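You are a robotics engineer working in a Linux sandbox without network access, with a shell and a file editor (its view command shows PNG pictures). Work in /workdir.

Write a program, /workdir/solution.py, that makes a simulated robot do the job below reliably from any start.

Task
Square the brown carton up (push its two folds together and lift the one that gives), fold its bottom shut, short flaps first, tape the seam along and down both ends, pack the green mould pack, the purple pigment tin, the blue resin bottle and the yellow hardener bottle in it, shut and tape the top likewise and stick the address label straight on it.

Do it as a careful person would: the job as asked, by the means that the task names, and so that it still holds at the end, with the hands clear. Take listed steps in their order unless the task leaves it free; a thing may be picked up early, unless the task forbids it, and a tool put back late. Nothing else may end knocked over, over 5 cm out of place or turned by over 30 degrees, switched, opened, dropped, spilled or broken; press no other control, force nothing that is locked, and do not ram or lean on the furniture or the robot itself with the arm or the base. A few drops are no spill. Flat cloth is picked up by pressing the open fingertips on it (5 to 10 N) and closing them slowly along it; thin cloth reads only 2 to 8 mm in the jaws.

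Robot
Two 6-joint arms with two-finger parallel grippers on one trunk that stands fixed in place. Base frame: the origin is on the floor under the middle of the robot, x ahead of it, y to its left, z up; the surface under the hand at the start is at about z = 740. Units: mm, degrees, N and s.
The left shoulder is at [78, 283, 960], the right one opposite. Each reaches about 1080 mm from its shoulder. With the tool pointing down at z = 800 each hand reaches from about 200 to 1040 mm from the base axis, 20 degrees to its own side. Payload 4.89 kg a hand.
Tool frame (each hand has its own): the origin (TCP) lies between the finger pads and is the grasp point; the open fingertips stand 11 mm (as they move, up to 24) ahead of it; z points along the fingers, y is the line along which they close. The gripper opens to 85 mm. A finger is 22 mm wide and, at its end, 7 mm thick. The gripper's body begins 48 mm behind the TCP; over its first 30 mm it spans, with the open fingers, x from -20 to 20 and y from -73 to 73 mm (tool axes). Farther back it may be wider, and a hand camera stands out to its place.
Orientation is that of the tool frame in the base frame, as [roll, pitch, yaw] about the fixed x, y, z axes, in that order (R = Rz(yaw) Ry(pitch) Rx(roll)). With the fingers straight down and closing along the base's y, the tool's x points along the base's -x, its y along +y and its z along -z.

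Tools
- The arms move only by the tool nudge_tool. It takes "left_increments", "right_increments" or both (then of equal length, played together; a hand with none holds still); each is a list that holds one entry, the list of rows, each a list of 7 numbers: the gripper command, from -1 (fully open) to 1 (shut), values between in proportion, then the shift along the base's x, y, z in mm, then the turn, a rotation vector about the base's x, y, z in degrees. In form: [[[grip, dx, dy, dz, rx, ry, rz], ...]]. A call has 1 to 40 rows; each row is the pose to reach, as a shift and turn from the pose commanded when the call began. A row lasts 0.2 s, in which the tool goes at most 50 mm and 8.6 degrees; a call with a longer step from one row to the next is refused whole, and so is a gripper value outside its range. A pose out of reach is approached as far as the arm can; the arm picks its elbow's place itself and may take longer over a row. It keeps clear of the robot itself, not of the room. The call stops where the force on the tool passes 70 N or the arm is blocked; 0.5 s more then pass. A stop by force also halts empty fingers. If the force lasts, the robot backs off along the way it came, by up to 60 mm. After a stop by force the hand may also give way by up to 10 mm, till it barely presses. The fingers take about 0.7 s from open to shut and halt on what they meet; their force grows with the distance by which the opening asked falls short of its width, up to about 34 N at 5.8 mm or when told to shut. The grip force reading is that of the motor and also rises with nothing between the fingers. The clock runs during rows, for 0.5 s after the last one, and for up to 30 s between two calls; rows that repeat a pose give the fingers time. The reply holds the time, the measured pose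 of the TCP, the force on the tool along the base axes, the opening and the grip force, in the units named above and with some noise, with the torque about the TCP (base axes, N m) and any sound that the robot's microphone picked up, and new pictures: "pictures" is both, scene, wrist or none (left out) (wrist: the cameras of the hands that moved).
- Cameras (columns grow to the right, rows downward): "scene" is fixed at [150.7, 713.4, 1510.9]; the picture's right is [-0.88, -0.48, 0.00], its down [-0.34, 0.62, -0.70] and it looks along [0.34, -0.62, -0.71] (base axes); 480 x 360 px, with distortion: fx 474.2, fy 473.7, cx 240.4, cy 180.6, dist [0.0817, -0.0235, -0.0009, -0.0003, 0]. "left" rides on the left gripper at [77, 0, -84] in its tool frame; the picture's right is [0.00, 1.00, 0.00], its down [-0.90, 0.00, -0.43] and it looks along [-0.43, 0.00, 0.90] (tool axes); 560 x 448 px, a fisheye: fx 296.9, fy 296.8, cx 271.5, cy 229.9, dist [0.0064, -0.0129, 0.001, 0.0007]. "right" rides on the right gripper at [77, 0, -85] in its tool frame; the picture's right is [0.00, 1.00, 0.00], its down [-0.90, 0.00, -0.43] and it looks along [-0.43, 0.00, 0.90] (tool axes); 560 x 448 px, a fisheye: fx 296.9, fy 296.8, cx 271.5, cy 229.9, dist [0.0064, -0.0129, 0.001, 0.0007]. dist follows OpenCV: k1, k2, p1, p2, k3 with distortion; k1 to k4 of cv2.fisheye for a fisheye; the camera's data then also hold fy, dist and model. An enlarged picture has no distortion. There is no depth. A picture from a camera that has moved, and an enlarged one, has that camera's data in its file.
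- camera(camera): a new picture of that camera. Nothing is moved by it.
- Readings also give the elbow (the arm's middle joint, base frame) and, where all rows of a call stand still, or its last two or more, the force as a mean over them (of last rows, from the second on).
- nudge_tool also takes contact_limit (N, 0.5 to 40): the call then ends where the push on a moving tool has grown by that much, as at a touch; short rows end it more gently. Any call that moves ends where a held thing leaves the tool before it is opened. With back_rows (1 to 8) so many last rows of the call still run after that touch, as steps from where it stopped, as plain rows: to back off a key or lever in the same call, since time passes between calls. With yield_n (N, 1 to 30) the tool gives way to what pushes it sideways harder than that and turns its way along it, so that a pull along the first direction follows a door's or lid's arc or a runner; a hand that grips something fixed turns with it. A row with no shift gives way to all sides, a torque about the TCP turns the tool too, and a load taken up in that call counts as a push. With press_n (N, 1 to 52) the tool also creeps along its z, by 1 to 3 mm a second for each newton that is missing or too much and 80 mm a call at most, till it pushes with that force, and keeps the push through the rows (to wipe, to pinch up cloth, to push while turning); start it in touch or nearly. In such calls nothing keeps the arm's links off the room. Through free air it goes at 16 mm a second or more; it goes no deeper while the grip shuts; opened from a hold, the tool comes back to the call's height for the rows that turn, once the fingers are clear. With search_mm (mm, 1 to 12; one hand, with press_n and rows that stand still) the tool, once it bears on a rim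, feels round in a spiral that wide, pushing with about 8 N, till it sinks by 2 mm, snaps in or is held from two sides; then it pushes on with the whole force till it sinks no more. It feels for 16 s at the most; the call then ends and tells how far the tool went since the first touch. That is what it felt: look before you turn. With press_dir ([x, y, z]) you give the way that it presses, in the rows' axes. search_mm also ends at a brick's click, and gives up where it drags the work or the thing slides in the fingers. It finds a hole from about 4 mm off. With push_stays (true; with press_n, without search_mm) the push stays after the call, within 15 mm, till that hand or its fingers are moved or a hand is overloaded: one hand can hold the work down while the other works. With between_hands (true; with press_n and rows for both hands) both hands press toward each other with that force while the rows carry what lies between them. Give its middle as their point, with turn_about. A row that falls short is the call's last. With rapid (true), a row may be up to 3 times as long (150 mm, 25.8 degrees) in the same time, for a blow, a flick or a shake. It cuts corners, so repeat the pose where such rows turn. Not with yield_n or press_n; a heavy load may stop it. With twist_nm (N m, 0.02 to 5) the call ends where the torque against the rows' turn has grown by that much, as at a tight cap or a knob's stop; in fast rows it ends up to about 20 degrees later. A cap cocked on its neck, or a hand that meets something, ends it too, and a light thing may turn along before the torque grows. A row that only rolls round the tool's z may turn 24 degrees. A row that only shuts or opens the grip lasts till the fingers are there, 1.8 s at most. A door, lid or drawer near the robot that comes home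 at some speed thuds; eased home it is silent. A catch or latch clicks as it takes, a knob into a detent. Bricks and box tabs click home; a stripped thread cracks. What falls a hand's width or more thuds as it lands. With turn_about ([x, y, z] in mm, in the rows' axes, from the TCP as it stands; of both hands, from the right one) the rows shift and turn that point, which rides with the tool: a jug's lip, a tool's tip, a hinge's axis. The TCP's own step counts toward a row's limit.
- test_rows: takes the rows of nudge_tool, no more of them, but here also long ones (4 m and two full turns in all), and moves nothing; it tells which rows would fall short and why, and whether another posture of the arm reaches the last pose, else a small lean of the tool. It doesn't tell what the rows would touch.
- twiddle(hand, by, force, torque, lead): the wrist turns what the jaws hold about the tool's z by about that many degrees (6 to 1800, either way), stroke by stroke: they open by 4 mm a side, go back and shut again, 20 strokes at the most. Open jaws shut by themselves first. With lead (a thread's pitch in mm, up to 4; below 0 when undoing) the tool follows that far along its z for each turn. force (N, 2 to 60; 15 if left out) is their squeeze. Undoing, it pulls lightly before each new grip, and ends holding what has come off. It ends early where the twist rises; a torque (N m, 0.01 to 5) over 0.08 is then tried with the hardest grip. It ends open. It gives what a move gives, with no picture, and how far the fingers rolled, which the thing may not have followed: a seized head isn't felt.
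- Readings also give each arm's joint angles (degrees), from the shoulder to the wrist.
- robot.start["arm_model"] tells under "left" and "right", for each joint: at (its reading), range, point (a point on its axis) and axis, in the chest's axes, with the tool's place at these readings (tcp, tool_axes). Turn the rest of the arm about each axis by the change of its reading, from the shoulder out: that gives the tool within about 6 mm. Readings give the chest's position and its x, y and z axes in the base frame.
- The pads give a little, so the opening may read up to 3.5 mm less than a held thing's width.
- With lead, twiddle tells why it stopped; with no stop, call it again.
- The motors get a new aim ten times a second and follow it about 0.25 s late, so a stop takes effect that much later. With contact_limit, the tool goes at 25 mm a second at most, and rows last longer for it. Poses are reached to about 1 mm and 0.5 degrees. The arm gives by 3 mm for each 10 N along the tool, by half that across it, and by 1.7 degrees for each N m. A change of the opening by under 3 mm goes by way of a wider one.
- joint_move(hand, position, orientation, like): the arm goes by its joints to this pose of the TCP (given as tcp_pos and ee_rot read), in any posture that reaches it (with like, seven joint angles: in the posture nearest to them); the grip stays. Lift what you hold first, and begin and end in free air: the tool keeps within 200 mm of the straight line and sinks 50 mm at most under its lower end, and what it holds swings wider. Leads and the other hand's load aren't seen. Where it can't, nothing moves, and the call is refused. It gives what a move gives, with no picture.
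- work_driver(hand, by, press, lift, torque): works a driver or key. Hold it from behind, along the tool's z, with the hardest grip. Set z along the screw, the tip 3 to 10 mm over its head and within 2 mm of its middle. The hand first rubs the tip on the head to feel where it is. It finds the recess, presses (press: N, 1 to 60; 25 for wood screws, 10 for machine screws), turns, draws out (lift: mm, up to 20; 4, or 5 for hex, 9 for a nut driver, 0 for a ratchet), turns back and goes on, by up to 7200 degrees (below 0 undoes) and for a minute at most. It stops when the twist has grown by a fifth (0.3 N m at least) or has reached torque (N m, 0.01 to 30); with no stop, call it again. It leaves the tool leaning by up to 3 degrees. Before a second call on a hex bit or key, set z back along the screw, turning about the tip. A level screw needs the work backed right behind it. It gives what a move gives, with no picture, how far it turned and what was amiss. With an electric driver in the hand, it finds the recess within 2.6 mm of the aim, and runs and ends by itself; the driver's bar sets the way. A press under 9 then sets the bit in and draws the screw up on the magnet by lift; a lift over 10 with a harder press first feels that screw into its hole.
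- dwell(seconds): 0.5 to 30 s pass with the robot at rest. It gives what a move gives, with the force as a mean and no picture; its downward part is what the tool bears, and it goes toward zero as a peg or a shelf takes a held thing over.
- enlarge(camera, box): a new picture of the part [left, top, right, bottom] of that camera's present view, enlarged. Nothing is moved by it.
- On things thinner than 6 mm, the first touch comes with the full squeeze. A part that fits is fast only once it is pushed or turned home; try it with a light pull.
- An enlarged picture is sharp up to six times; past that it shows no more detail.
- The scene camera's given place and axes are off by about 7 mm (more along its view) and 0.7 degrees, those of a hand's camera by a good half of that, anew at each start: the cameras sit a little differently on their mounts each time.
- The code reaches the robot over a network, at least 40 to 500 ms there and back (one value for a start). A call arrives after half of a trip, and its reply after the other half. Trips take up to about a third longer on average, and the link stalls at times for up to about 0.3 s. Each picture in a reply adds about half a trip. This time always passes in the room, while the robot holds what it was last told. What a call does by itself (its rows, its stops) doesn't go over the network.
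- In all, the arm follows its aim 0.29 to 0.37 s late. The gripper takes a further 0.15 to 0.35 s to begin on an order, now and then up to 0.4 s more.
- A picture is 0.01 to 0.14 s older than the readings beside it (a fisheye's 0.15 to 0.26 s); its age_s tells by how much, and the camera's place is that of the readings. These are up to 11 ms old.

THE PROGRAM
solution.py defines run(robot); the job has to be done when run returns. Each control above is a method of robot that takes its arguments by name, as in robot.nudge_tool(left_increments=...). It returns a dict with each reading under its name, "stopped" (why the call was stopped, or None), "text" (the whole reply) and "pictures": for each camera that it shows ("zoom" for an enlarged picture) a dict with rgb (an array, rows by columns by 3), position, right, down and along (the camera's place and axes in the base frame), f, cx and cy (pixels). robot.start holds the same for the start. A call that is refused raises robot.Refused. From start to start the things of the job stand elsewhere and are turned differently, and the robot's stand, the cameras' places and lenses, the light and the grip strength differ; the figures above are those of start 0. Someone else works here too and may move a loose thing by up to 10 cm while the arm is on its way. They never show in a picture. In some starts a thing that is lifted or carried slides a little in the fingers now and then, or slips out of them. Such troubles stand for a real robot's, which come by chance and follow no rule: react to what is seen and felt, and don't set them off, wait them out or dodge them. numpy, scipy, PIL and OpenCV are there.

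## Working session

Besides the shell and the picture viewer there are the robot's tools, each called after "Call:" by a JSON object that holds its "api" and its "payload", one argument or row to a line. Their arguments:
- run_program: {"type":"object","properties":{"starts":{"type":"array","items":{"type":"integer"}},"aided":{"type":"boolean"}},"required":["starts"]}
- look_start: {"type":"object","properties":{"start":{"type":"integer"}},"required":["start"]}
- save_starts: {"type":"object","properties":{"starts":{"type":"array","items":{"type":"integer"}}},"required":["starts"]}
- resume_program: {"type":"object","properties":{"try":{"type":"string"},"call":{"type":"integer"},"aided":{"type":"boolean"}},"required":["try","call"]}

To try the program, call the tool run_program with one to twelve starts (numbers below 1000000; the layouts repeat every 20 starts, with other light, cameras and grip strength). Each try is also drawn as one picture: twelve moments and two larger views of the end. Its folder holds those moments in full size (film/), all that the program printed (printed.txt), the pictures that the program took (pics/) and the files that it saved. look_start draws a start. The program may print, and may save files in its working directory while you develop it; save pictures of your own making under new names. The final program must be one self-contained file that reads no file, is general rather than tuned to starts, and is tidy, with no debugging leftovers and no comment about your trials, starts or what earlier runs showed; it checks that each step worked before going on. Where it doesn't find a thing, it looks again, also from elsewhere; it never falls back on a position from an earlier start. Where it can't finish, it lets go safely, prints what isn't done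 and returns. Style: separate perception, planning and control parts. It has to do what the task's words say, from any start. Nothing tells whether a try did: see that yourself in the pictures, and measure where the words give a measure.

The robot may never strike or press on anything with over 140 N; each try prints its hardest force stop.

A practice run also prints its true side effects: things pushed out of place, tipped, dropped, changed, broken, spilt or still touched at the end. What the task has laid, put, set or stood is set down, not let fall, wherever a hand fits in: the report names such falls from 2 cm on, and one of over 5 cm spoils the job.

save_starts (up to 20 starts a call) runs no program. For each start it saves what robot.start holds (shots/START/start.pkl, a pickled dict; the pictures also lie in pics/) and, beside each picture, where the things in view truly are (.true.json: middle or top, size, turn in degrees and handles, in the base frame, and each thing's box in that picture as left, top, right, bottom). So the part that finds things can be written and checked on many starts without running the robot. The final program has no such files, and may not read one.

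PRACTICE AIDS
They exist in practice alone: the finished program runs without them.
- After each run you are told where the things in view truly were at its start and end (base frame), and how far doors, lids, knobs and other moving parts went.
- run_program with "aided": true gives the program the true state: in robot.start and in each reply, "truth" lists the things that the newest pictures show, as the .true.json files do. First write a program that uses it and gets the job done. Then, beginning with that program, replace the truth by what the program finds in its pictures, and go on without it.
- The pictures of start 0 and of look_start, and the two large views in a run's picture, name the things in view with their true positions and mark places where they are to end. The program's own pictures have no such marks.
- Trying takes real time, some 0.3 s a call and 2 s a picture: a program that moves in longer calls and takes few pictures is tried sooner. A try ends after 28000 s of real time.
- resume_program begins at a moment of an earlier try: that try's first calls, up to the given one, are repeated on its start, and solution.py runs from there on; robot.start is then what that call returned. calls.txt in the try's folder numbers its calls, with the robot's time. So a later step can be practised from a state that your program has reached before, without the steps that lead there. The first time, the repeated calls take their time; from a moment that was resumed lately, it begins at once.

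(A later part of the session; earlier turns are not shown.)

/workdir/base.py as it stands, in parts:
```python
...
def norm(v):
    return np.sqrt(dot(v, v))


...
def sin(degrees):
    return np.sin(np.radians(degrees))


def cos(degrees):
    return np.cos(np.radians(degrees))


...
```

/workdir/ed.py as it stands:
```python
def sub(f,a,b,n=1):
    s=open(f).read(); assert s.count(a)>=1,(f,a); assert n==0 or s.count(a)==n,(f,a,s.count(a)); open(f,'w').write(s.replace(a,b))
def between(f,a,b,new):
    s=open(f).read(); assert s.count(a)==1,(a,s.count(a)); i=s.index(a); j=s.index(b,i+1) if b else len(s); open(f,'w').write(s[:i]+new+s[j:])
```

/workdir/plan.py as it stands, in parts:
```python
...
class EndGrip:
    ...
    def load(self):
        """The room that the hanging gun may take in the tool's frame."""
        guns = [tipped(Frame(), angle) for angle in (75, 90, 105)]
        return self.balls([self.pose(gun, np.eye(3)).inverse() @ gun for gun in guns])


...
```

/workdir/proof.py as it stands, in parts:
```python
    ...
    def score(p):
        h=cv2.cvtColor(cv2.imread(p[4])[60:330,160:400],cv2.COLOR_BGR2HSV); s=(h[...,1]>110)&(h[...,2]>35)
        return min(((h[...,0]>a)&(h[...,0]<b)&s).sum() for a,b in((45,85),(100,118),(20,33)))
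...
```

Call:
{"api": "run_program", "payload": {
  "starts": [135,117,118,119]
}}

```text
start 135: the program ran to its end; ended at 970 s after 402 calls; force stops 0; side effects: none; picture: runs/067_start135/film.png
truly, at the start (base frame, mm): brown carton middle [531.0, 115.0, 742.0], turned -62.0 degrees; green mould pack middle [482.0, -159.0, 761.0], turned -86.0 degrees; brown carton inside top [491.0, 95.0, 808.0], turned -62.0 degrees; purple pigment tin middle [348.0, -49.0, 756.0], turned 129.0 degrees; blue resin bottle middle [735.0, -64.0, 780.0], turned 78.0 degrees; yellow hardener bottle middle [319.0, -136.0, 775.0], turned -179.0 degrees; address label middle [567.0, -153.0, 815.0], turned -95.0 degrees; red tape gun middle [544.0, 325.0, 769.0], turned 1.0 degrees; brown carton left top flap middle [587.0, 179.0, 748.0], turned to 0.0 degrees (shut 90.0, open 0.0); brown carton left wall middle [516.0, 142.0, 748.0], turned to 2.0 degrees (shut 90.0, open 0.0); label feeder middle [647.0, -159.0, 808.0], turned -95.0 degrees; red cottage roof middle [632.0, -288.0, 771.0], turned -90.0 degrees; brown carton front top flap middle [605.0, 155.0, 742.0], turned to 0.0 degrees (shut 90.0, open 0.0); upper cottage storey middle [535.0, -258.0, 767.0], turned -110.0 degrees; brown carton left bottom flap middle [446.0, 105.0, 748.0], turned to 0.0 degrees (shut 90.0, open 0.0); brown carton front bottom flap middle [456.0, 76.0, 742.0], turned to 0.0 degrees (shut 90.0, open 0.0)
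truly, at the end (base frame, mm): brown carton middle [518.0, 88.0, 792.0], turned 1.0 degrees; address label middle [519.0, -11.0, 845.0], turned -88.0 degrees; brown carton back top flap middle [520.0, -12.0, 843.0], turned to 90.4 degrees (shut 90.0, open 0.0); brown carton front top flap middle [518.0, 55.0, 843.0], turned to 90.5 degrees (shut 90.0, open 0.0); brown carton left top flap middle [455.0, 20.0, 838.0], turned to 92.7 degrees (shut 90.0, open 0.0); brown carton right top flap middle [583.0, 23.0, 837.0], turned to 93.3 degrees (shut 90.0, open 0.0); brown carton back wall middle [520.0, -45.0, 792.0], turned to 90.1 degrees (shut 90.0, open 0.0); brown carton left wall middle [422.0, 20.0, 792.0], turned to 89.9 degrees (shut 90.0, open 0.0); brown carton right wall middle [616.0, 23.0, 792.0], turned to 89.9 degrees (shut 90.0, open 0.0); label feeder middle [647.0, -159.0, 808.0], turned -95.0 degrees; red turret top middle [382.0, -243.0, 754.0], turned -90.0 degrees; red tape gun middle [544.0, 325.0, 769.0], turned 1.0 degrees; upper cottage storey middle [535.0, -258.0, 767.0], turned -110.0 degrees; lower cottage storey middle [457.0, -303.0, 763.0], turned -75.0 degrees; carton leaflet middle [880.0, 53.0, 873.0], turned -90.0 degrees; battery tea light middle [372.0, -323.0, 757.0], turned -90.0 degrees
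truly, parts that move: brown carton left top flap turns from 90 (shut) to 0 (open) degrees: 0 at the start, 0 to 153.6 on the way, 92.7 at the end; brown carton left wall turns from 90 (shut) to 0 (open) degrees: 2 at the start, 2 to 134.8 on the way, 89.9 at the end; brown carton front top flap turns from 90 (shut) to 0 (open) degrees: 0 at the start, -107.3 to 90.6 on the way, 90.5 at the end; brown carton left bottom flap turns from 90 (shut) to 0 (open) degrees: 0 at the start, 0 to 153.9 on the way, 89.6 at the end; brown carton front bottom flap turns from 90 (shut) to 0 (open) degrees: 0 at the start, -2 to 90.7 on the way, 90 at the end; light switch rocker turns from -7 (shut) to 7 (open) degrees: 7 at the start, 7 to 7 on the way, 7 at the end; brown carton back top flap turns from 90 (shut) to 0 (open) degrees: 0 at the start, -112.3 to 90.5 on the way, 90.4 at the end; brown carton back bottom flap turns from 90 (shut) to 0 (open) degrees: 0 at the start, 0 to 90.7 on the way, 90 at the end

start 117: the program ran to its end; ended at 924 s after 422 calls; force stops 0; side effects: none; picture: runs/067_start117/film.png
truly, at the start (base frame, mm): brown carton middle [504.0, 107.0, 742.0], turned -101.0 degrees; green mould pack middle [359.0, -163.0, 761.0], turned 109.0 degrees; brown carton inside top [460.0, 116.0, 808.0], turned -101.0 degrees; purple pigment tin middle [302.0, -33.0, 756.0], turned -16.0 degrees; blue resin bottle middle [656.0, -38.0, 780.0], turned 175.0 degrees; yellow hardener bottle middle [467.0, -161.0, 775.0], turned -101.0 degrees; address label middle [659.0, -142.0, 815.0], turned -80.0 degrees; red tape gun middle [501.0, 316.0, 769.0], turned -3.0 degrees; brown carton left wall middle [510.0, 137.0, 748.0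], turned to 2.0 degrees (shut 90.0, open 0.0); brown carton left top flap middle [588.0, 122.0, 748.0], turned to 0.0 degrees (shut 90.0, open 0.0); upper cottage storey middle [535.0, -258.0, 767.0], turned -110.0 degrees; brown carton left bottom flap middle [431.0, 152.0, 748.0], turned to 0.0 degrees (shut 90.0, open 0.0); brown carton front top flap middle [586.0, 91.0, 742.0], turned to 0.0 degrees (shut 90.0, open 0.0); lower cottage storey middle [457.0, -303.0, 763.0], turned -75.0 degrees; brown carton front bottom flap middle [422.0, 123.0, 742.0], turned to 0.0 degrees (shut 90.0, open 0.0); red cottage roof middle [632.0, -288.0, 771.0], turned -90.0 degrees
truly, at the end (base frame, mm): brown carton middle [466.0, 99.0, 792.0], turned -1.0 degrees; address label middle [466.0, 0.0, 845.0], turned -91.0 degrees; brown carton back top flap middle [468.0, -2.0, 843.0], turned to 90.5 degrees (shut 90.0, open 0.0); brown carton front top flap middle [466.0, 66.0, 843.0], turned to 90.4 degrees (shut 90.0, open 0.0); brown carton left top flap middle [403.0, 33.0, 838.0], turned to 92.5 degrees (shut 90.0, open 0.0); brown carton right top flap middle [531.0, 30.0, 837.0], turned to 93.9 degrees (shut 90.0, open 0.0); brown carton back wall middle [467.0, -35.0, 792.0], turned to 91.5 degrees (shut 90.0, open 0.0); brown carton left wall middle [370.0, 33.0, 792.0], turned to 88.5 degrees (shut 90.0, open 0.0); brown carton right wall middle [564.0, 30.0, 792.0], turned to 88.5 degrees (shut 90.0, open 0.0); red tape gun middle [505.0, 314.0, 769.0], turned -2.0 degrees; red turret top middle [382.0, -243.0, 754.0], turned -90.0 degrees; upper cottage storey middle [535.0, -258.0, 767.0], turned -110.0 degrees; lower cottage storey middle [457.0, -303.0,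 763.0], turned -75.0 degrees; carton leaflet middle [850.0, 176.0, 873.0], turned -87.0 degrees; battery tea light middle [372.0, -323.0, 757.0], turned -90.0 degrees; label feeder middle [737.0, -128.0, 808.0], turned -80.0 degrees
truly, parts that move: brown carton left wall turns from 90 (shut) to 0 (open) degrees: 2 at the start, 2 to 135 on the way, 88.5 at the end; brown carton left top flap turns from 90 (shut) to 0 (open) degrees: 0 at the start, 0 to 153.7 on the way, 92.5 at the end; brown carton left bottom flap turns from 90 (shut) to 0 (open) degrees: 0 at the start, 0 to 148.2 on the way, 89.6 at the end; brown carton front top flap turns from 90 (shut) to 0 (open) degrees: 0 at the start, -106 to 90.5 on the way, 90.4 at the end; brown carton front bottom flap turns from 90 (shut) to 0 (open) degrees: 0 at the start, -1.3 to 90.5 on the way, 90 at the end; brown carton back top flap turns from 90 (shut) to 0 (open) degrees: 0 at the start, -110.7 to 90.6 on the way, 90.5 at the end; brown carton back wall turns from 90 (shut) to 0 (open) degrees: 178 at the start, 45 to 178 on the way, 91.5 at the end; light switch rocker turns from -7 (shut) to 7 (open) degrees: 7 at the start, 7 to 7 on the way, 7 at the end

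start 118: the program ran to its end; ended at 966 s after 428 calls; force stops 0; side effects: none; picture: runs/067_start118/film.png
truly, at the start (base frame, mm): brown carton middle [498.0, 145.0, 742.0], turned -71.0 degrees; green mould pack middle [589.0, -123.0, 761.0], turned 168.0 degrees; brown carton inside top [456.0, 130.0, 808.0], turned -71.0 degrees; purple pigment tin middle [353.0, -55.0, 756.0], turned 58.0 degrees; blue resin bottle middle [358.0, 105.0, 780.0], turned 37.0 degrees; yellow hardener bottle middle [674.0, -144.0, 775.0], turned -117.0 degrees; address label middle [717.0, -49.0, 815.0], turned -109.0 degrees; red tape gun middle [596.0, 379.0, 769.0], turned 8.0 degrees; upper cottage storey middle [535.0, -208.0, 767.0], turned -110.0 degrees; brown carton left top flap middle [563.0, 200.0, 748.0], turned to 0.0 degrees (shut 90.0, open 0.0); red cottage roof middle [632.0, -238.0, 771.0], turned -90.0 degrees; brown carton left wall middle [488.0, 173.0, 748.0], turned to 2.0 degrees (shut 90.0, open 0.0); brown carton front top flap middle [577.0, 173.0, 742.0], turned to 0.0 degrees (shut 90.0, open 0.0); label feeder middle [793.0, -75.0, 808.0], turned -109.0 degrees; lower cottage storey middle [457.0, -253.0, 763.0], turned -75.0 degrees; brown carton left bottom flap middle [413.0, 146.0, 748.0], turned to 0.0 degrees (shut 90.0, open 0.0)
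truly, at the end (base frame, mm): brown carton middle [520.0, 195.0, 792.0], turned 0.0 degrees; address label middle [519.0, 94.0, 845.0], turned -91.0 degrees; brown carton front top flap middle [520.0, 162.0, 843.0], turned to 90.5 degrees (shut 90.0, open 0.0); brown carton back top flap middle [517.0, 95.0, 843.0], turned to 90.4 degrees (shut 90.0, open 0.0); brown carton right top flap middle [582.0, 129.0, 837.0], turned to 93.5 degrees (shut 90.0, open 0.0); brown carton left top flap middle [455.0, 127.0, 838.0], turned to 92.3 degrees (shut 90.0, open 0.0); brown carton back wall middle [517.0, 61.0, 792.0], turned to 88.7 degrees (shut 90.0, open 0.0); brown carton right wall middle [615.0, 128.0, 792.0], turned to 91.3 degrees (shut 90.0, open 0.0); brown carton left wall middle [422.0, 128.0, 792.0], turned to 91.3 degrees (shut 90.0, open 0.0); red tape gun middle [599.0, 380.0, 769.0], turned 8.0 degrees; carton leaflet middle [874.0, 232.0, 873.0], turned -89.0 degrees; red turret top middle [382.0, -193.0, 754.0], turned -90.0 degrees; upper cottage storey middle [535.0, -208.0, 767.0], turned -110.0 degrees; lower cottage storey middle [457.0, -253.0, 763.0], turned -75.0 degrees; light switch rocker middle [986.0, 200.0, 1193.0], turned to 7.0 degrees (shut -7.0, open 7.0); battery tea light middle [372.0, -273.0, 757.0], turned -90.0 degrees
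truly, parts that move: brown carton left top flap turns from 90 (shut) to 0 (open) degrees: 0 at the start, 0 to 153.5 on the way, 92.3 at the end; brown carton left wall turns from 90 (shut) to 0 (open) degrees: 2 at the start, 2 to 134.9 on the way, 91.3 at the end; brown carton front top flap turns from 90 (shut) to 0 (open) degrees: 0 at the start, -109 to 90.6 on the way, 90.5 at the end; brown carton left bottom flap turns from 90 (shut) to 0 (open) degrees: 0 at the start, 0 to 153.8 on the way, 89.6 at the end; brown carton front bottom flap turns from 90 (shut) to 0 (open) degrees: 0 at the start, -1.7 to 90.7 on the way, 90 at the end; light switch rocker turns from -7 (shut) to 7 (open) degrees: 7 at the start, 7 to 7 on the way, 7 at the end; brown carton back bottom flap turns from 90 (shut) to 0 (open) degrees: 0 at the start, -0.4 to 90.5 on the way, 90 at the end; brown carton back wall turns from 90 (shut) to 0 (open) degrees: 178 at the start, 45.1 to 178 on the way, 88.7 at the end

start 119: the program ran to its end; ended at 995 s after 383 calls; force stops 0; side effects: none; picture: runs/067_start119/film.png
truly, at the start (base frame, mm): brown carton middle [451.0, 26.0, 742.0], turned -84.0 degrees; green mould pack middle [480.0, -241.0, 761.0], turned 111.0 degrees; brown carton inside top [406.0, 21.0, 808.0], turned -84.0 degrees; purple pigment tin middle [291.0, 0.0, 756.0], turned -160.0 degrees; blue resin bottle middle [614.0, -40.0, 780.0], turned 168.0 degrees; yellow hardener bottle middle [571.0, -292.0, 775.0], turned 148.0 degrees; address label middle [677.0, -258.0, 815.0], turned -94.0 degrees; red tape gun middle [438.0, 232.0, 769.0], turned -6.0 degrees; brown carton left top flap middle [527.0, 64.0, 748.0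], turned to 0.0 degrees (shut 90.0, open 0.0); label feeder middle [757.0, -263.0, 808.0], turned -94.0 degrees; brown carton left wall middle [448.0, 56.0, 748.0], turned to 2.0 degrees (shut 90.0, open 0.0); brown carton front top flap middle [534.0, 34.0, 742.0], turned to 0.0 degrees (shut 90.0, open 0.0); red cottage roof middle [582.0, -388.0, 771.0], turned -90.0 degrees; brown carton left bottom flap middle [368.0, 47.0, 748.0], turned to 0.0 degrees (shut 90.0, open 0.0); upper cottage storey middle [485.0, -358.0, 767.0], turned -110.0 degrees; brown carton front bottom flap middle [367.0, 17.0, 742.0], turned to 0.0 degrees (shut 90.0, open 0.0)
truly, at the end (base frame, mm): brown carton middle [517.0, 109.0, 792.0], turned -1.0 degrees; address label middle [518.0, 12.0, 845.0], turned -90.0 degrees; brown carton front top flap middle [517.0, 76.0, 843.0], turned to 90.4 degrees (shut 90.0, open 0.0); brown carton back top flap middle [521.0, 8.0, 843.0], turned to 90.3 degrees (shut 90.0, open 0.0); brown carton left top flap middle [455.0, 44.0, 838.0], turned to 92.6 degrees (shut 90.0, open 0.0); brown carton right top flap middle [583.0, 40.0, 838.0], turned to 92.3 degrees (shut 90.0, open 0.0); brown carton back wall middle [521.0, -25.0, 792.0], turned to 92.4 degrees (shut 90.0, open 0.0); brown carton left wall middle [422.0, 43.0, 792.0], turned to 87.6 degrees (shut 90.0, open 0.0); brown carton right wall middle [616.0, 41.0, 792.0], turned to 87.6 degrees (shut 90.0, open 0.0); red tape gun middle [440.0, 233.0, 769.0], turned -5.0 degrees; carton leaflet middle [825.0, 21.0, 873.0], turned -90.0 degrees; light switch rocker middle [935.0, 50.0, 1193.0], turned to 7.0 degrees (shut -7.0, open 7.0); upper cottage storey middle [485.0, -358.0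, 767.0], turned -110.0 degrees; red turret top middle [332.0, -343.0, 754.0], turned -90.0 degrees
truly, parts that move: brown carton left top flap turns from 90 (shut) to 0 (open) degrees: 0 at the start, 0 to 153.8 on the way, 92.6 at the end; brown carton left wall turns from 90 (shut) to 0 (open) degrees: 2 at the start, 2 to 134.9 on the way, 87.6 at the end; brown carton front top flap turns from 90 (shut) to 0 (open) degrees: 0 at the start, -109.2 to 90.5 on the way, 90.4 at the end; brown carton left bottom flap turns from 90 (shut) to 0 (open) degrees: 0 at the start, 0 to 161.9 on the way, 89.6 at the end; brown carton front bottom flap turns from 90 (shut) to 0 (open) degrees: 0 at the start, -1.9 to 90.6 on the way, 90 at the end; light switch rocker turns from -7 (shut) to 7 (open) degrees: 7 at the start, 7 to 7 on the way, 7 at the end; brown carton right bottom flap turns from 90 (shut) to 0 (open) degrees: -0 at the start, -0 to 150.9 on the way, 89.7 at the end; brown carton back bottom flap turns from 90 (shut) to 0 (open) degrees: 0 at the start, 0 to 90.5 on the way, 90 at the end
```

```bash
cd /workdir && for d in runs/067_*; do echo "$d: $(cat $d/printed.txt)"; done; cat proof.py; python3 proof.py 067
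```

```text
runs/067_start117: 
runs/067_start118: 
runs/067_start119: 
runs/067_start135: 
"""proof.py RUNPREFIX.. : per try, the program's own pictures of bottom ends, packed carton, top ends, label -> v/a.png"""
import sys,glob,json,cv2,numpy as np
rows=[]
for d in [d for a in sys.argv[1:] for d in sorted(glob.glob(f'runs/{a}*'))]:
    P=[]
    for f in sorted(glob.glob(d+'/pics/*_[lr]*.json')):
        j=json.load(open(f)); P.append((int(f.split('/')[-1][:3]),'left' if 'left' in f.split('/')[-1] else 'right',np.array(j['position']),np.array(j['along']),f[:-4]+'png'))
    def end(hand,z): return [p for p in P if p[0]>40 and p[1]==hand and abs(p[2][2]-z)<9 and p[3][0]*(1 if hand=='right' else -1)>.3 and abs(p[3][1])<abs(p[3][0])]
    tl,tr=end('left',1017.5),end('right',1017.5); n=P[-1][0]
    bl,br=[[p for p in end(h,1081) if p[0]<n*.55] for h in('left','right')]
    def score(p):
        h=cv2.cvtColor(cv2.imread(p[4])[60:330,160:400],cv2.COLOR_BGR2HSV); s=(h[...,1]>110)&(h[...,2]>35)
        return min(((h[...,0]>a)&(h[...,0]<b)&s).sum() for a,b in((45,85),(100,118),(20,33)))
    inside=max([p for p in P if n*.5<p[0]<n*.8],key=score)
    ims=[]
    for p in (bl[-1:],br[-1:],[inside],tl[-1:],tr[-1:],P[-2:-1]):
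        im=np.zeros((250,280,3),np.uint8)
        if p:
            im=cv2.imread(p[0][4])[40:335,110:440]; im=cv2.resize(np.clip(im*(150/np.percentile(im,80)),0,255).astype(np.uint8),(280,250),interpolation=cv2.INTER_AREA)
            cv2.putText(im,f"{d.split('start')[1]}:{p[0][0]}",(3,14),0,.5,(0,255,255),1)
        ims.append(im)
    rows.append(np.hstack(ims))
cv2.imwrite('v/a.png',np.vstack(rows))
```

View /workdir/v/a.png

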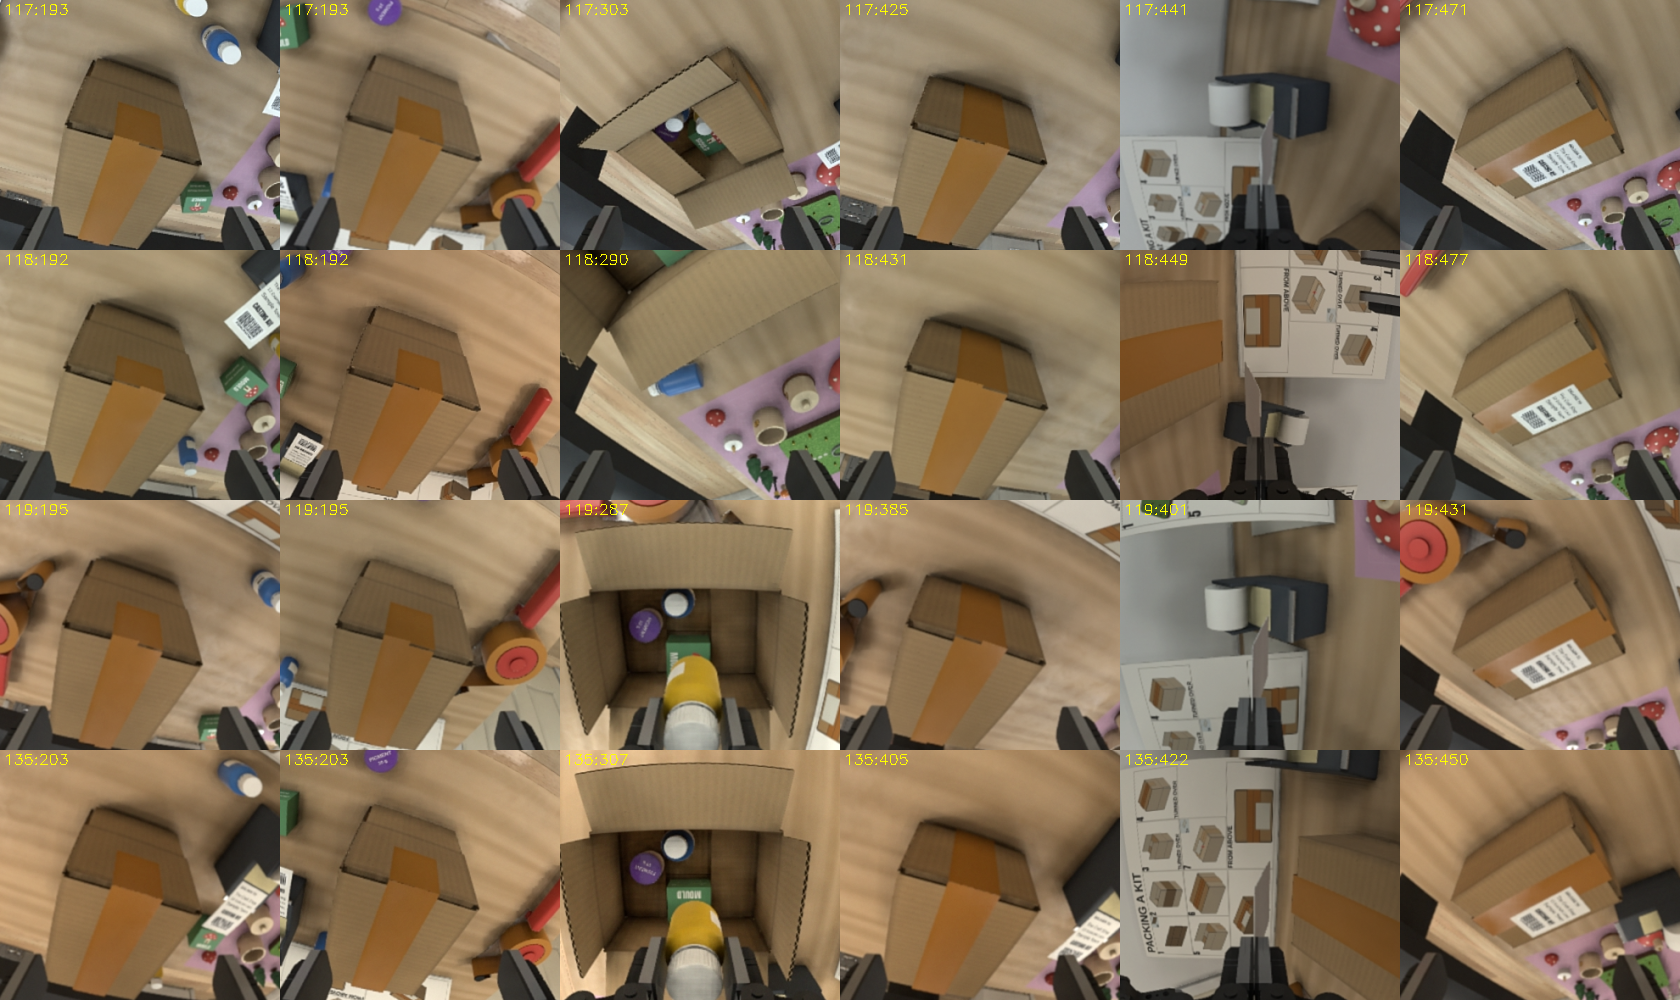

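```bash
cd /workdir && python3 - <<'E'
from ed import *
sub('proof.py',"    bl,br=","    tr=[p for p in tr if tl and abs(p[0]-tl[-1][0])<7]\n    bl,br=")
sub('proof.py',"    inside=max([p for p in P if n*.5<p[0]<n*.8],key=score)\n","""    both=[k for k in sorted({p[0] for p in P}) if sum(p[0]==k for p in P)==2]
    ins=[p for p in P if n*.5<p[0]<n*.85 and p[3][2]<-.85 and p[0] not in both and score(p)>0]
    inside=ins[-1] if ins else max([p for p in P if n*.5<p[0]<n*.8],key=score)
""")
E
python3 proof.py 067; cp v/a.png v/b.png; ls runs/067_start118/pics/*.png | sed 's/.*pics.//' | tr '\n' ' '; python3 - <<'E'
import glob,cv2,numpy as np
fs=[f for f in sorted(glob.glob('/workdir/runs/067_start118/pics/*_[lr]*.png')) if 15<int(f.split('/')[-1][:3])<60 or 285<int(f.split('/')[-1][:3])<372]
ims=[]
for f in fs:
    im=cv2.resize(cv2.imread(f),(224,179),interpolation=cv2.INTER_AREA); im=np.clip(im*(150/np.percentile(im,80)),0,255).astype(np.uint8); cv2.putText(im,f.split('/')[-1][:5],(3,14),0,.5,(0,255,255),1); ims.append(im)
while len(ims)%7: ims.append(ims[0]*0)
cv2.imwrite('/workdir/v/a.png',np.vstack([np.hstack(ims[i:i+7]) for i in range(0,len(ims),7)]))
E
```

```text
000_left.png 000_right.png 000_scene.png 003_left.png 003_right.png 006_left.png 006_right.png 008_left.png 008_right.png 011_left.png 011_right.png 013_left.png 013_right.png 016_left.png 016_right.png 019_right.png 021_right.png 034_right.png 037_left.png 047_left.png 047_right.png 050_left.png 050_right.png 066_left.png 066_right.png 069_left.png 069_right.png 078_left.png 078_right.png 081_left.png 081_right.png 092_left.png 092_right.png 095_left.png 095_right.png 104_left.png 104_right.png 107_left.png 107_right.png 116_left.png 116_right.png 118_right.png 121_right.png 129_right.png 131_left.png 131_right.png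 132_right.png 185_right.png 192_left.png 192_right.png 194_left.png 194_right.png 196_left.png 196_right.png 206_left.png 206_right.png 208_left.png 208_right.png 217_left.png 217_right.png 219_left.png 219_right.png 226_left.png 226_right.png 229_right.png 231_right.png 236_right.png 243_right.png 245_right.png 247_right.png 252_right.png 259_right.png 261_right.png 263_right.png 271_left.png 271_right.png 273_right.png 275_right.png 277_right.png 288_right.png 290_left.png 290_right.png 292_right.png 294_right.png 305_right.png 307_left.png 307_right.png 309_right.png 311_right.png 317_right.png 323_right.png 325_right.png 327_right.png 332_right.png 339_right.png 341_left.png 341_right.png 350_left.png 350_right.png 352_left.png 352_right.png 361_left.png 361_right.png 363_right.png 365_right.png 372_right.png 374_left.png 374_right.png 375_right.png 425_right.png 431_left.png 431_right.png 433_left.png 433_right.png 435_right.png 447_right.png 449_left.png 449_right.png 450_left.png 464_left.png 477_left.png 477_right.png 
```

View /workdir/v/a.png

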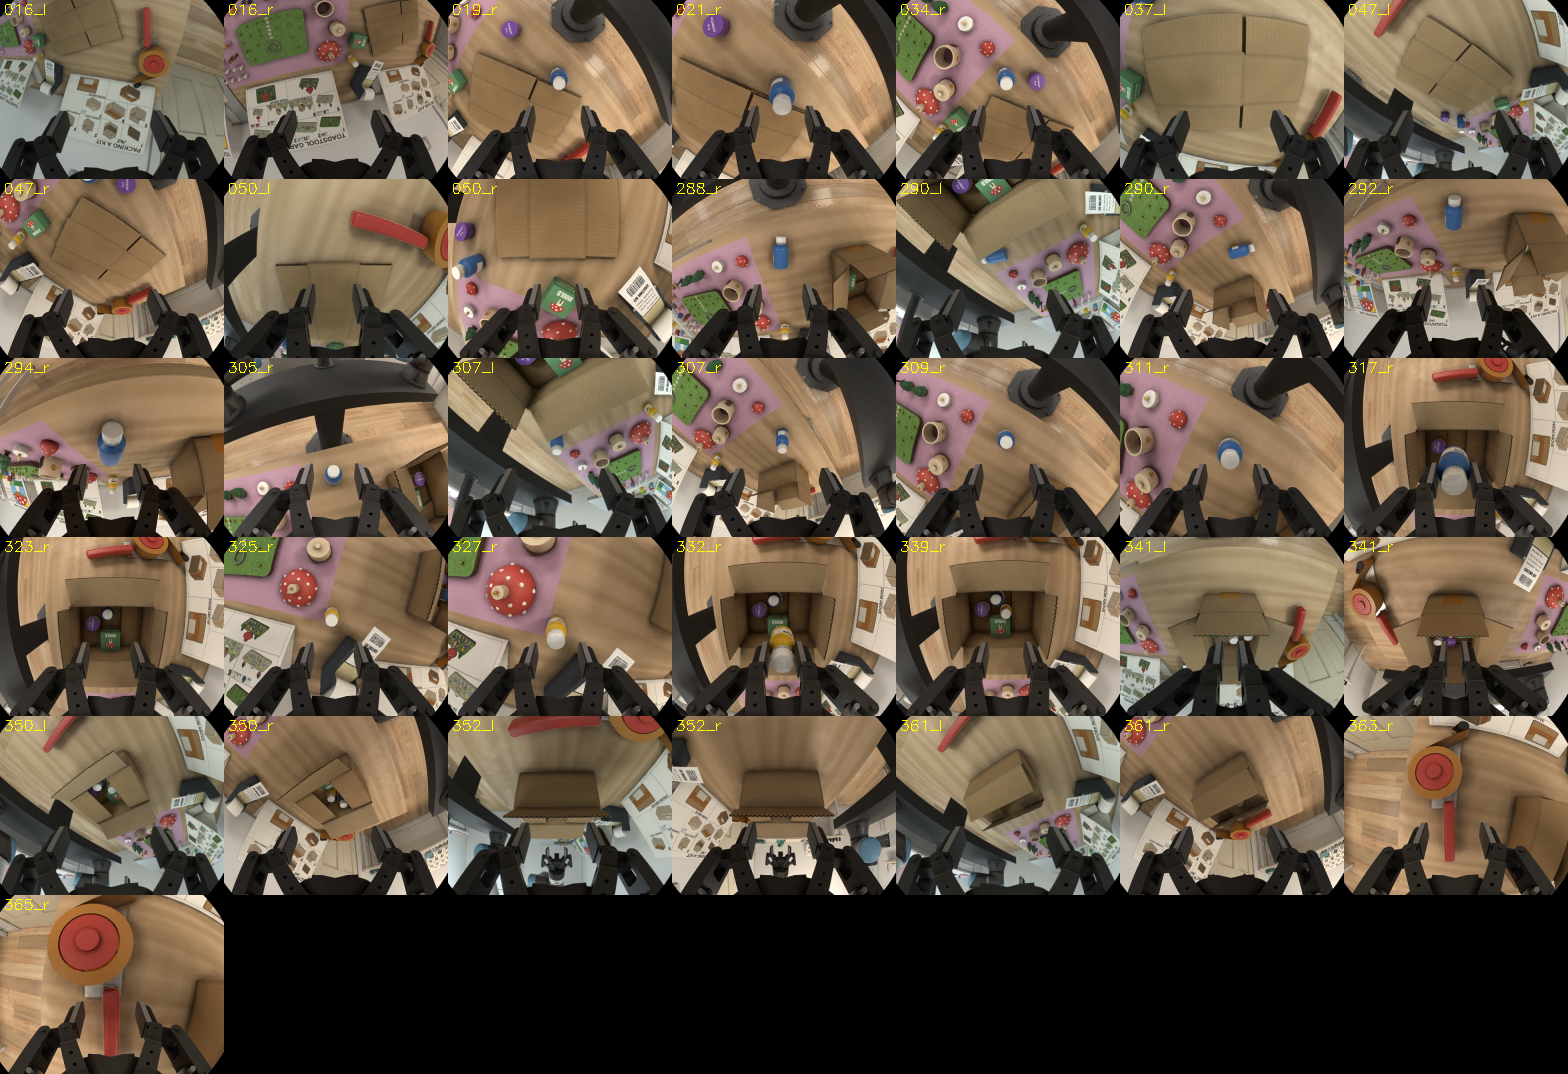

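View /workdir/v/b.png

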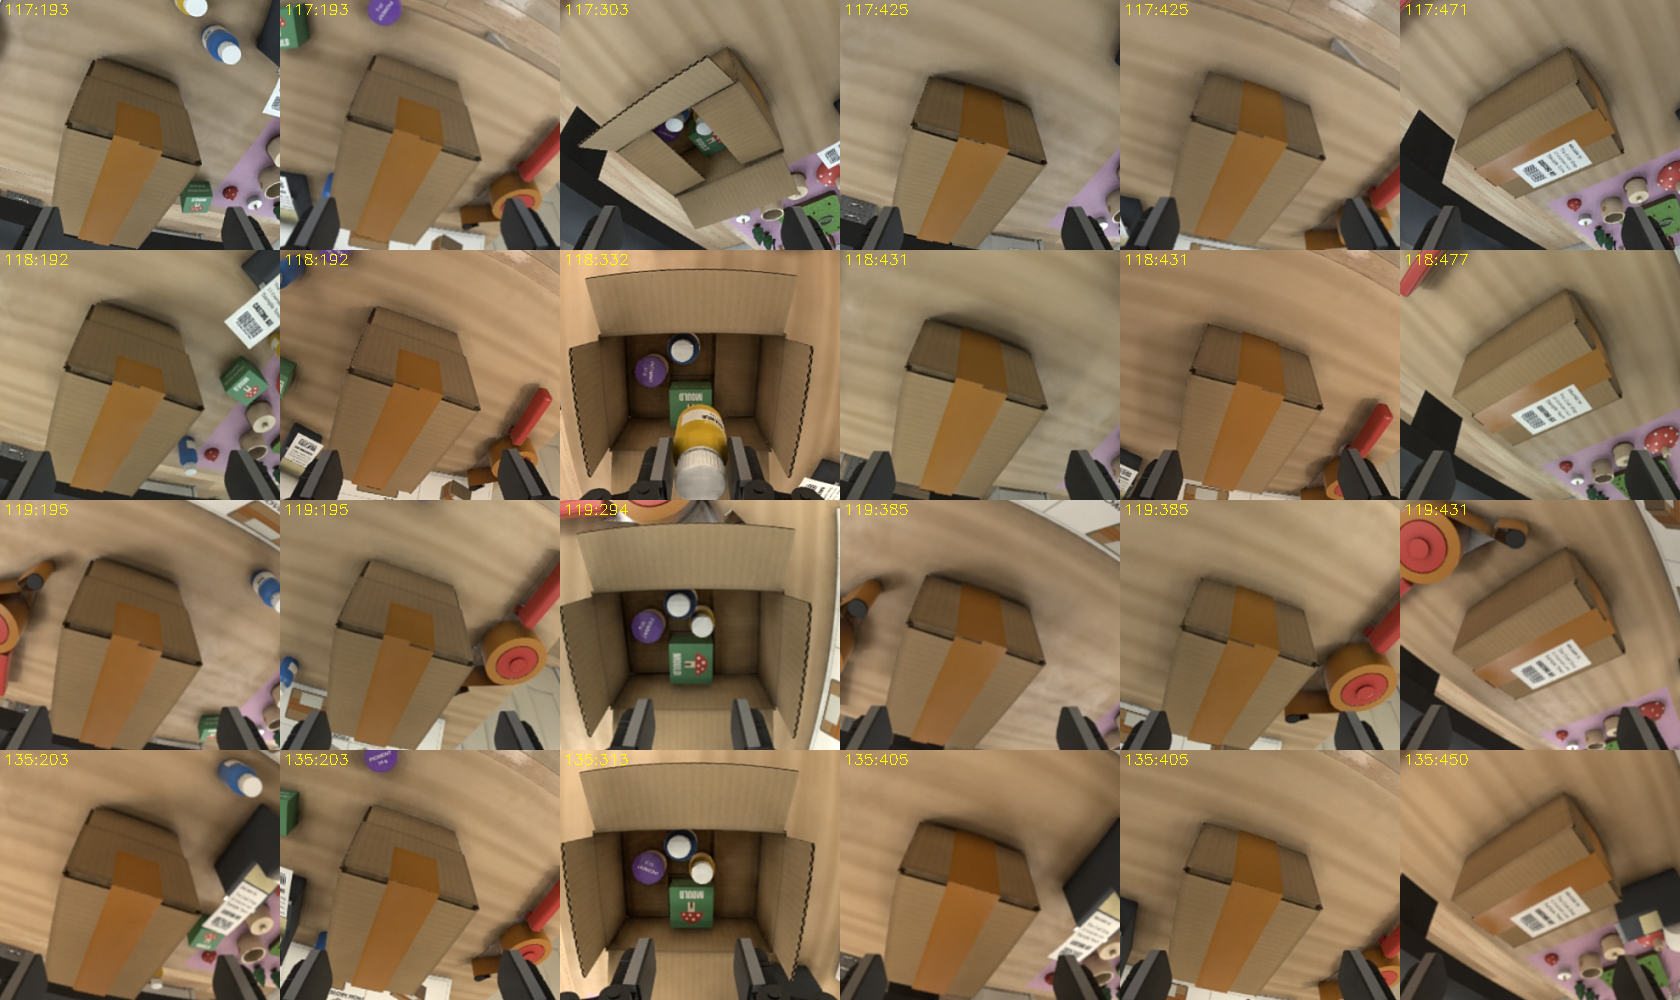

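```bash
cd /workdir && python3 - <<'E'
import glob,cv2,numpy as np
fs=[f for f in sorted(glob.glob('/workdir/runs/067_start118/pics/*_[lr]*.png')) if 49<int(f.split('/')[-1][:3])<119]
ims=[]
for f in fs:
    im=cv2.resize(cv2.imread(f),(308,246),interpolation=cv2.INTER_AREA); im=np.clip(im*(150/np.percentile(im,80)),0,255).astype(np.uint8); cv2.putText(im,f.split('/')[-1][:5],(3,14),0,.5,(0,255,255),1); ims.append(im)
while len(ims)%6: ims.append(ims[0]*0)
cv2.imwrite('/workdir/v/a.png',np.vstack([np.hstack(ims[i:i+6]) for i in range(0,len(ims),6)]))
E
ls runs/067_start118/film
```

```text
00_0s.png
01_46s.png
02_87s.png
03_114s.png
04_171s.png
05_234s.png
06_324s.png
07_404s.png
08_561s.png
09_699s.png
10_907s.png
11_966s.png
```

View /workdir/v/a.png

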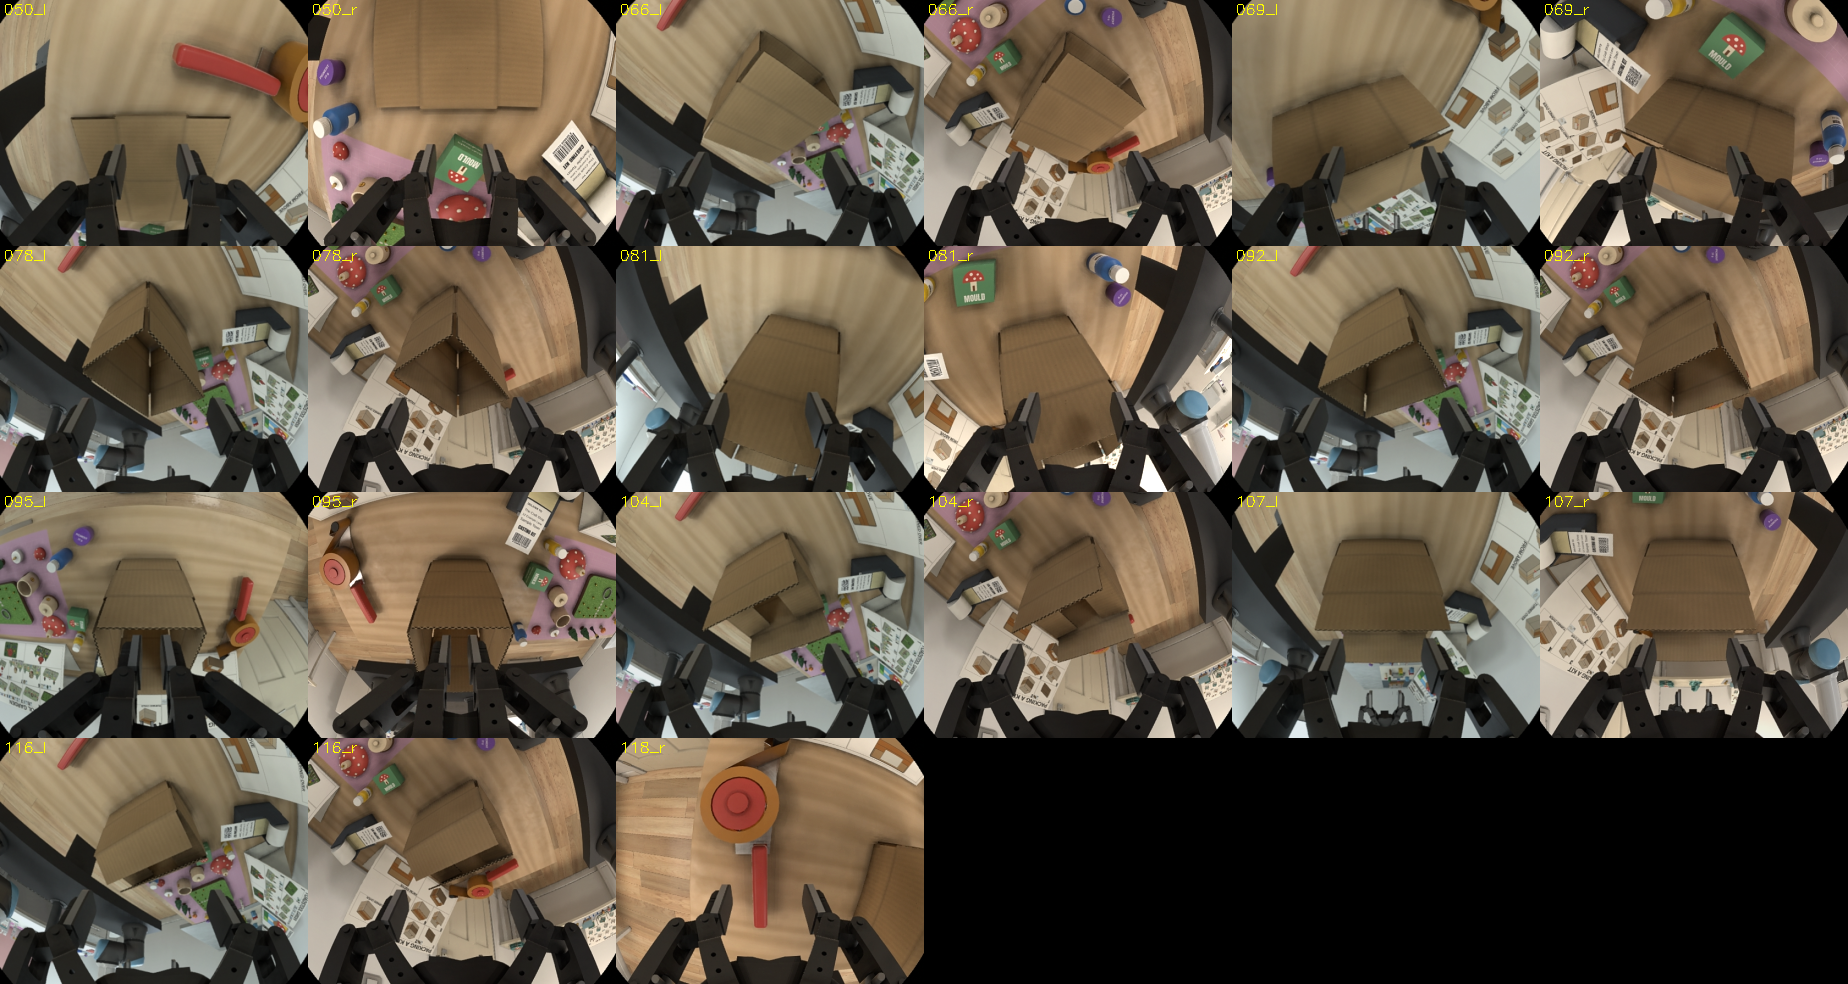

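```bash
cd /workdir && export OMP_NUM_THREADS=1 && sed -n 422,456p plan.py; cat > t1.py <<'E'
from tb import *
import cv2
def pic(n):
    j=json.load(open(f'runs/067_start118/pics/{n}.json')); return j,cv2.imread(f'runs/067_start118/pics/{n}.png')
ims=[]
for n in ('081_right','095_left','104_left','116_left','104_right','116_right'):
    j,im=pic(n); im=np.clip(im*(150/np.percentile(im,80)),0,255).astype(np.uint8); cv2.putText(im,n,(3,14),0,.5,(0,255,255),1); ims.append(im)
cv2.imwrite('v/a.png',np.vstack([np.hstack(ims[:3]),np.hstack(ims[3:])]))
for n in ('034_right','081_right','095_left','290_right'):
    j,im=pic(n); h=cv2.cvtColor(im,cv2.COLOR_BGR2HSV); m=((h[...,0]>100)&(h[...,0]<118)&(h[...,1]>140)&(h[...,2]>50)).astype(np.uint8)
    k,lab,st,c=cv2.connectedComponentsWithStats(m); i=1+st[1:,4].argmax(); u=(c[i]-(j['cx'],j['cy']))/j['f']; th=norm(u)
    d=np.array(j['along'])*np.cos(th)+np.sin(th)*(np.array(j['right'])*u[0]+np.array(j['down'])*u[1])/th; p=np.array(j['position'])
    print(n,c[i],p+d*(772-p[2])/d[2])
E
python3 t1.py; sed -n 85,112p runs/067_start118/calls.txt | tr '\n' ';'
```

```text
def flap_push(carton, wall, angle, reach, tilt, opening, gap=0):
    """Tool pose whose fingers bear on a flap's outer face, `reach` from its hinge."""
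    R, out, along = leaning(tilt), vec(cos(angle), 0, sin(angle)), vec(-sin(angle), 0, cos(angle))
    hinge = Z * HINGE[wall % 2] + out * BOARD
    if angle < -tilt:
        return carton.wall(wall) @ fingertip(hinge + FLAP * along + (FLAP - reach) * R[:, 2] + gap * R[:, 0], R, opening, -1)
    return carton.wall(wall) @ fingertip(hinge + reach * along + out * (gap + 11 * abs(out @ R[:, 0])), R, opening)


def folding(carton, left):
    """Both hands fold a pair of flaps in, far enough to stay when they spring back."""
    walls, short = {"left": left, "right": (left + 2) % 4}, left % 2 == SHORT
    opening, first = 14 if short else 60, min(carton.upper[list(walls.values())]) - 4

    def poses(angles, gap=0):
        return {hand: [flap_push(carton, wall, angle, 48 if short else np.interp(angle, (30, 84), (50, 40)),
                                 np.interp(angle, *(((60, 120), (15, 10)) if short else ((-40, 0), (42, 30)))), opening, gap)
                       for angle in angles] for hand, wall in walls.items()}

    def raised(stage, up, out):
        return {hand: [path[0] + up * Z + out * carton.wall(walls[hand]).R[:, 0]] for hand, path in stage.items()}

    middle, last, rest = (100, 160, 65) if short else (45, 93, 25)
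    first = min(first, rest)
    beside = poses([first], 14)
    return Motion({hand: opening for hand in HANDS}, above=raised(beside, 70, 0 if short else 40), beside=beside,
                  fold=poses([*np.arange(first, middle, 14), middle]), crease=poses(np.linspace(middle, last, 6)[1:]),
                  back=poses(np.linspace(last, rest, 7)[1:]), away=raised(poses([rest]), 100, 40 if short else 70))


def plan_folding(carton, kind, obstacles):
    return roomiest((folding(carton, left) for left in ((0, 2) if kind == SHORT else (1,))), obstacles)


034_right [286.9 190.1] [ 386.1 -112.   772. ]
081_right [334.3  28.4] [ 393.3 -122.5  772. ]
095_left [108.  121.6] [ 393.4 -117.7  772. ]
290_right [296.9 182.7] [386.9 -91.3 772. ]
85 217.7 s nudge_tool;86 221.0 s nudge_tool;87 223.8 s nudge_tool;88 234.3 s dwell;89 236.3 s nudge_tool;90 237.8 s nudge_tool;91 239.6 s nudge_tool;92 240.6 s nudge_tool;93 245.8 s nudge_tool;94 246.8 s nudge_tool;95 248.4 s nudge_tool;96 249.4 s nudge_tool;97 252.0 s nudge_tool;98 254.2 s nudge_tool;99 255.7 s nudge_tool;100 259.1 s nudge_tool;101 260.6 s nudge_tool;102 263.2 s nudge_tool;103 264.1 s nudge_tool;104 268.3 s nudge_tool;105 269.2 s nudge_tool;106 270.5 s nudge_tool;107 272.3 s nudge_tool;108 274.0 s nudge_tool;109 275.8 s nudge_tool;110 276.7 s nudge_tool;111 278.3 s nudge_tool;112 279.4 s nudge_tool;
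```

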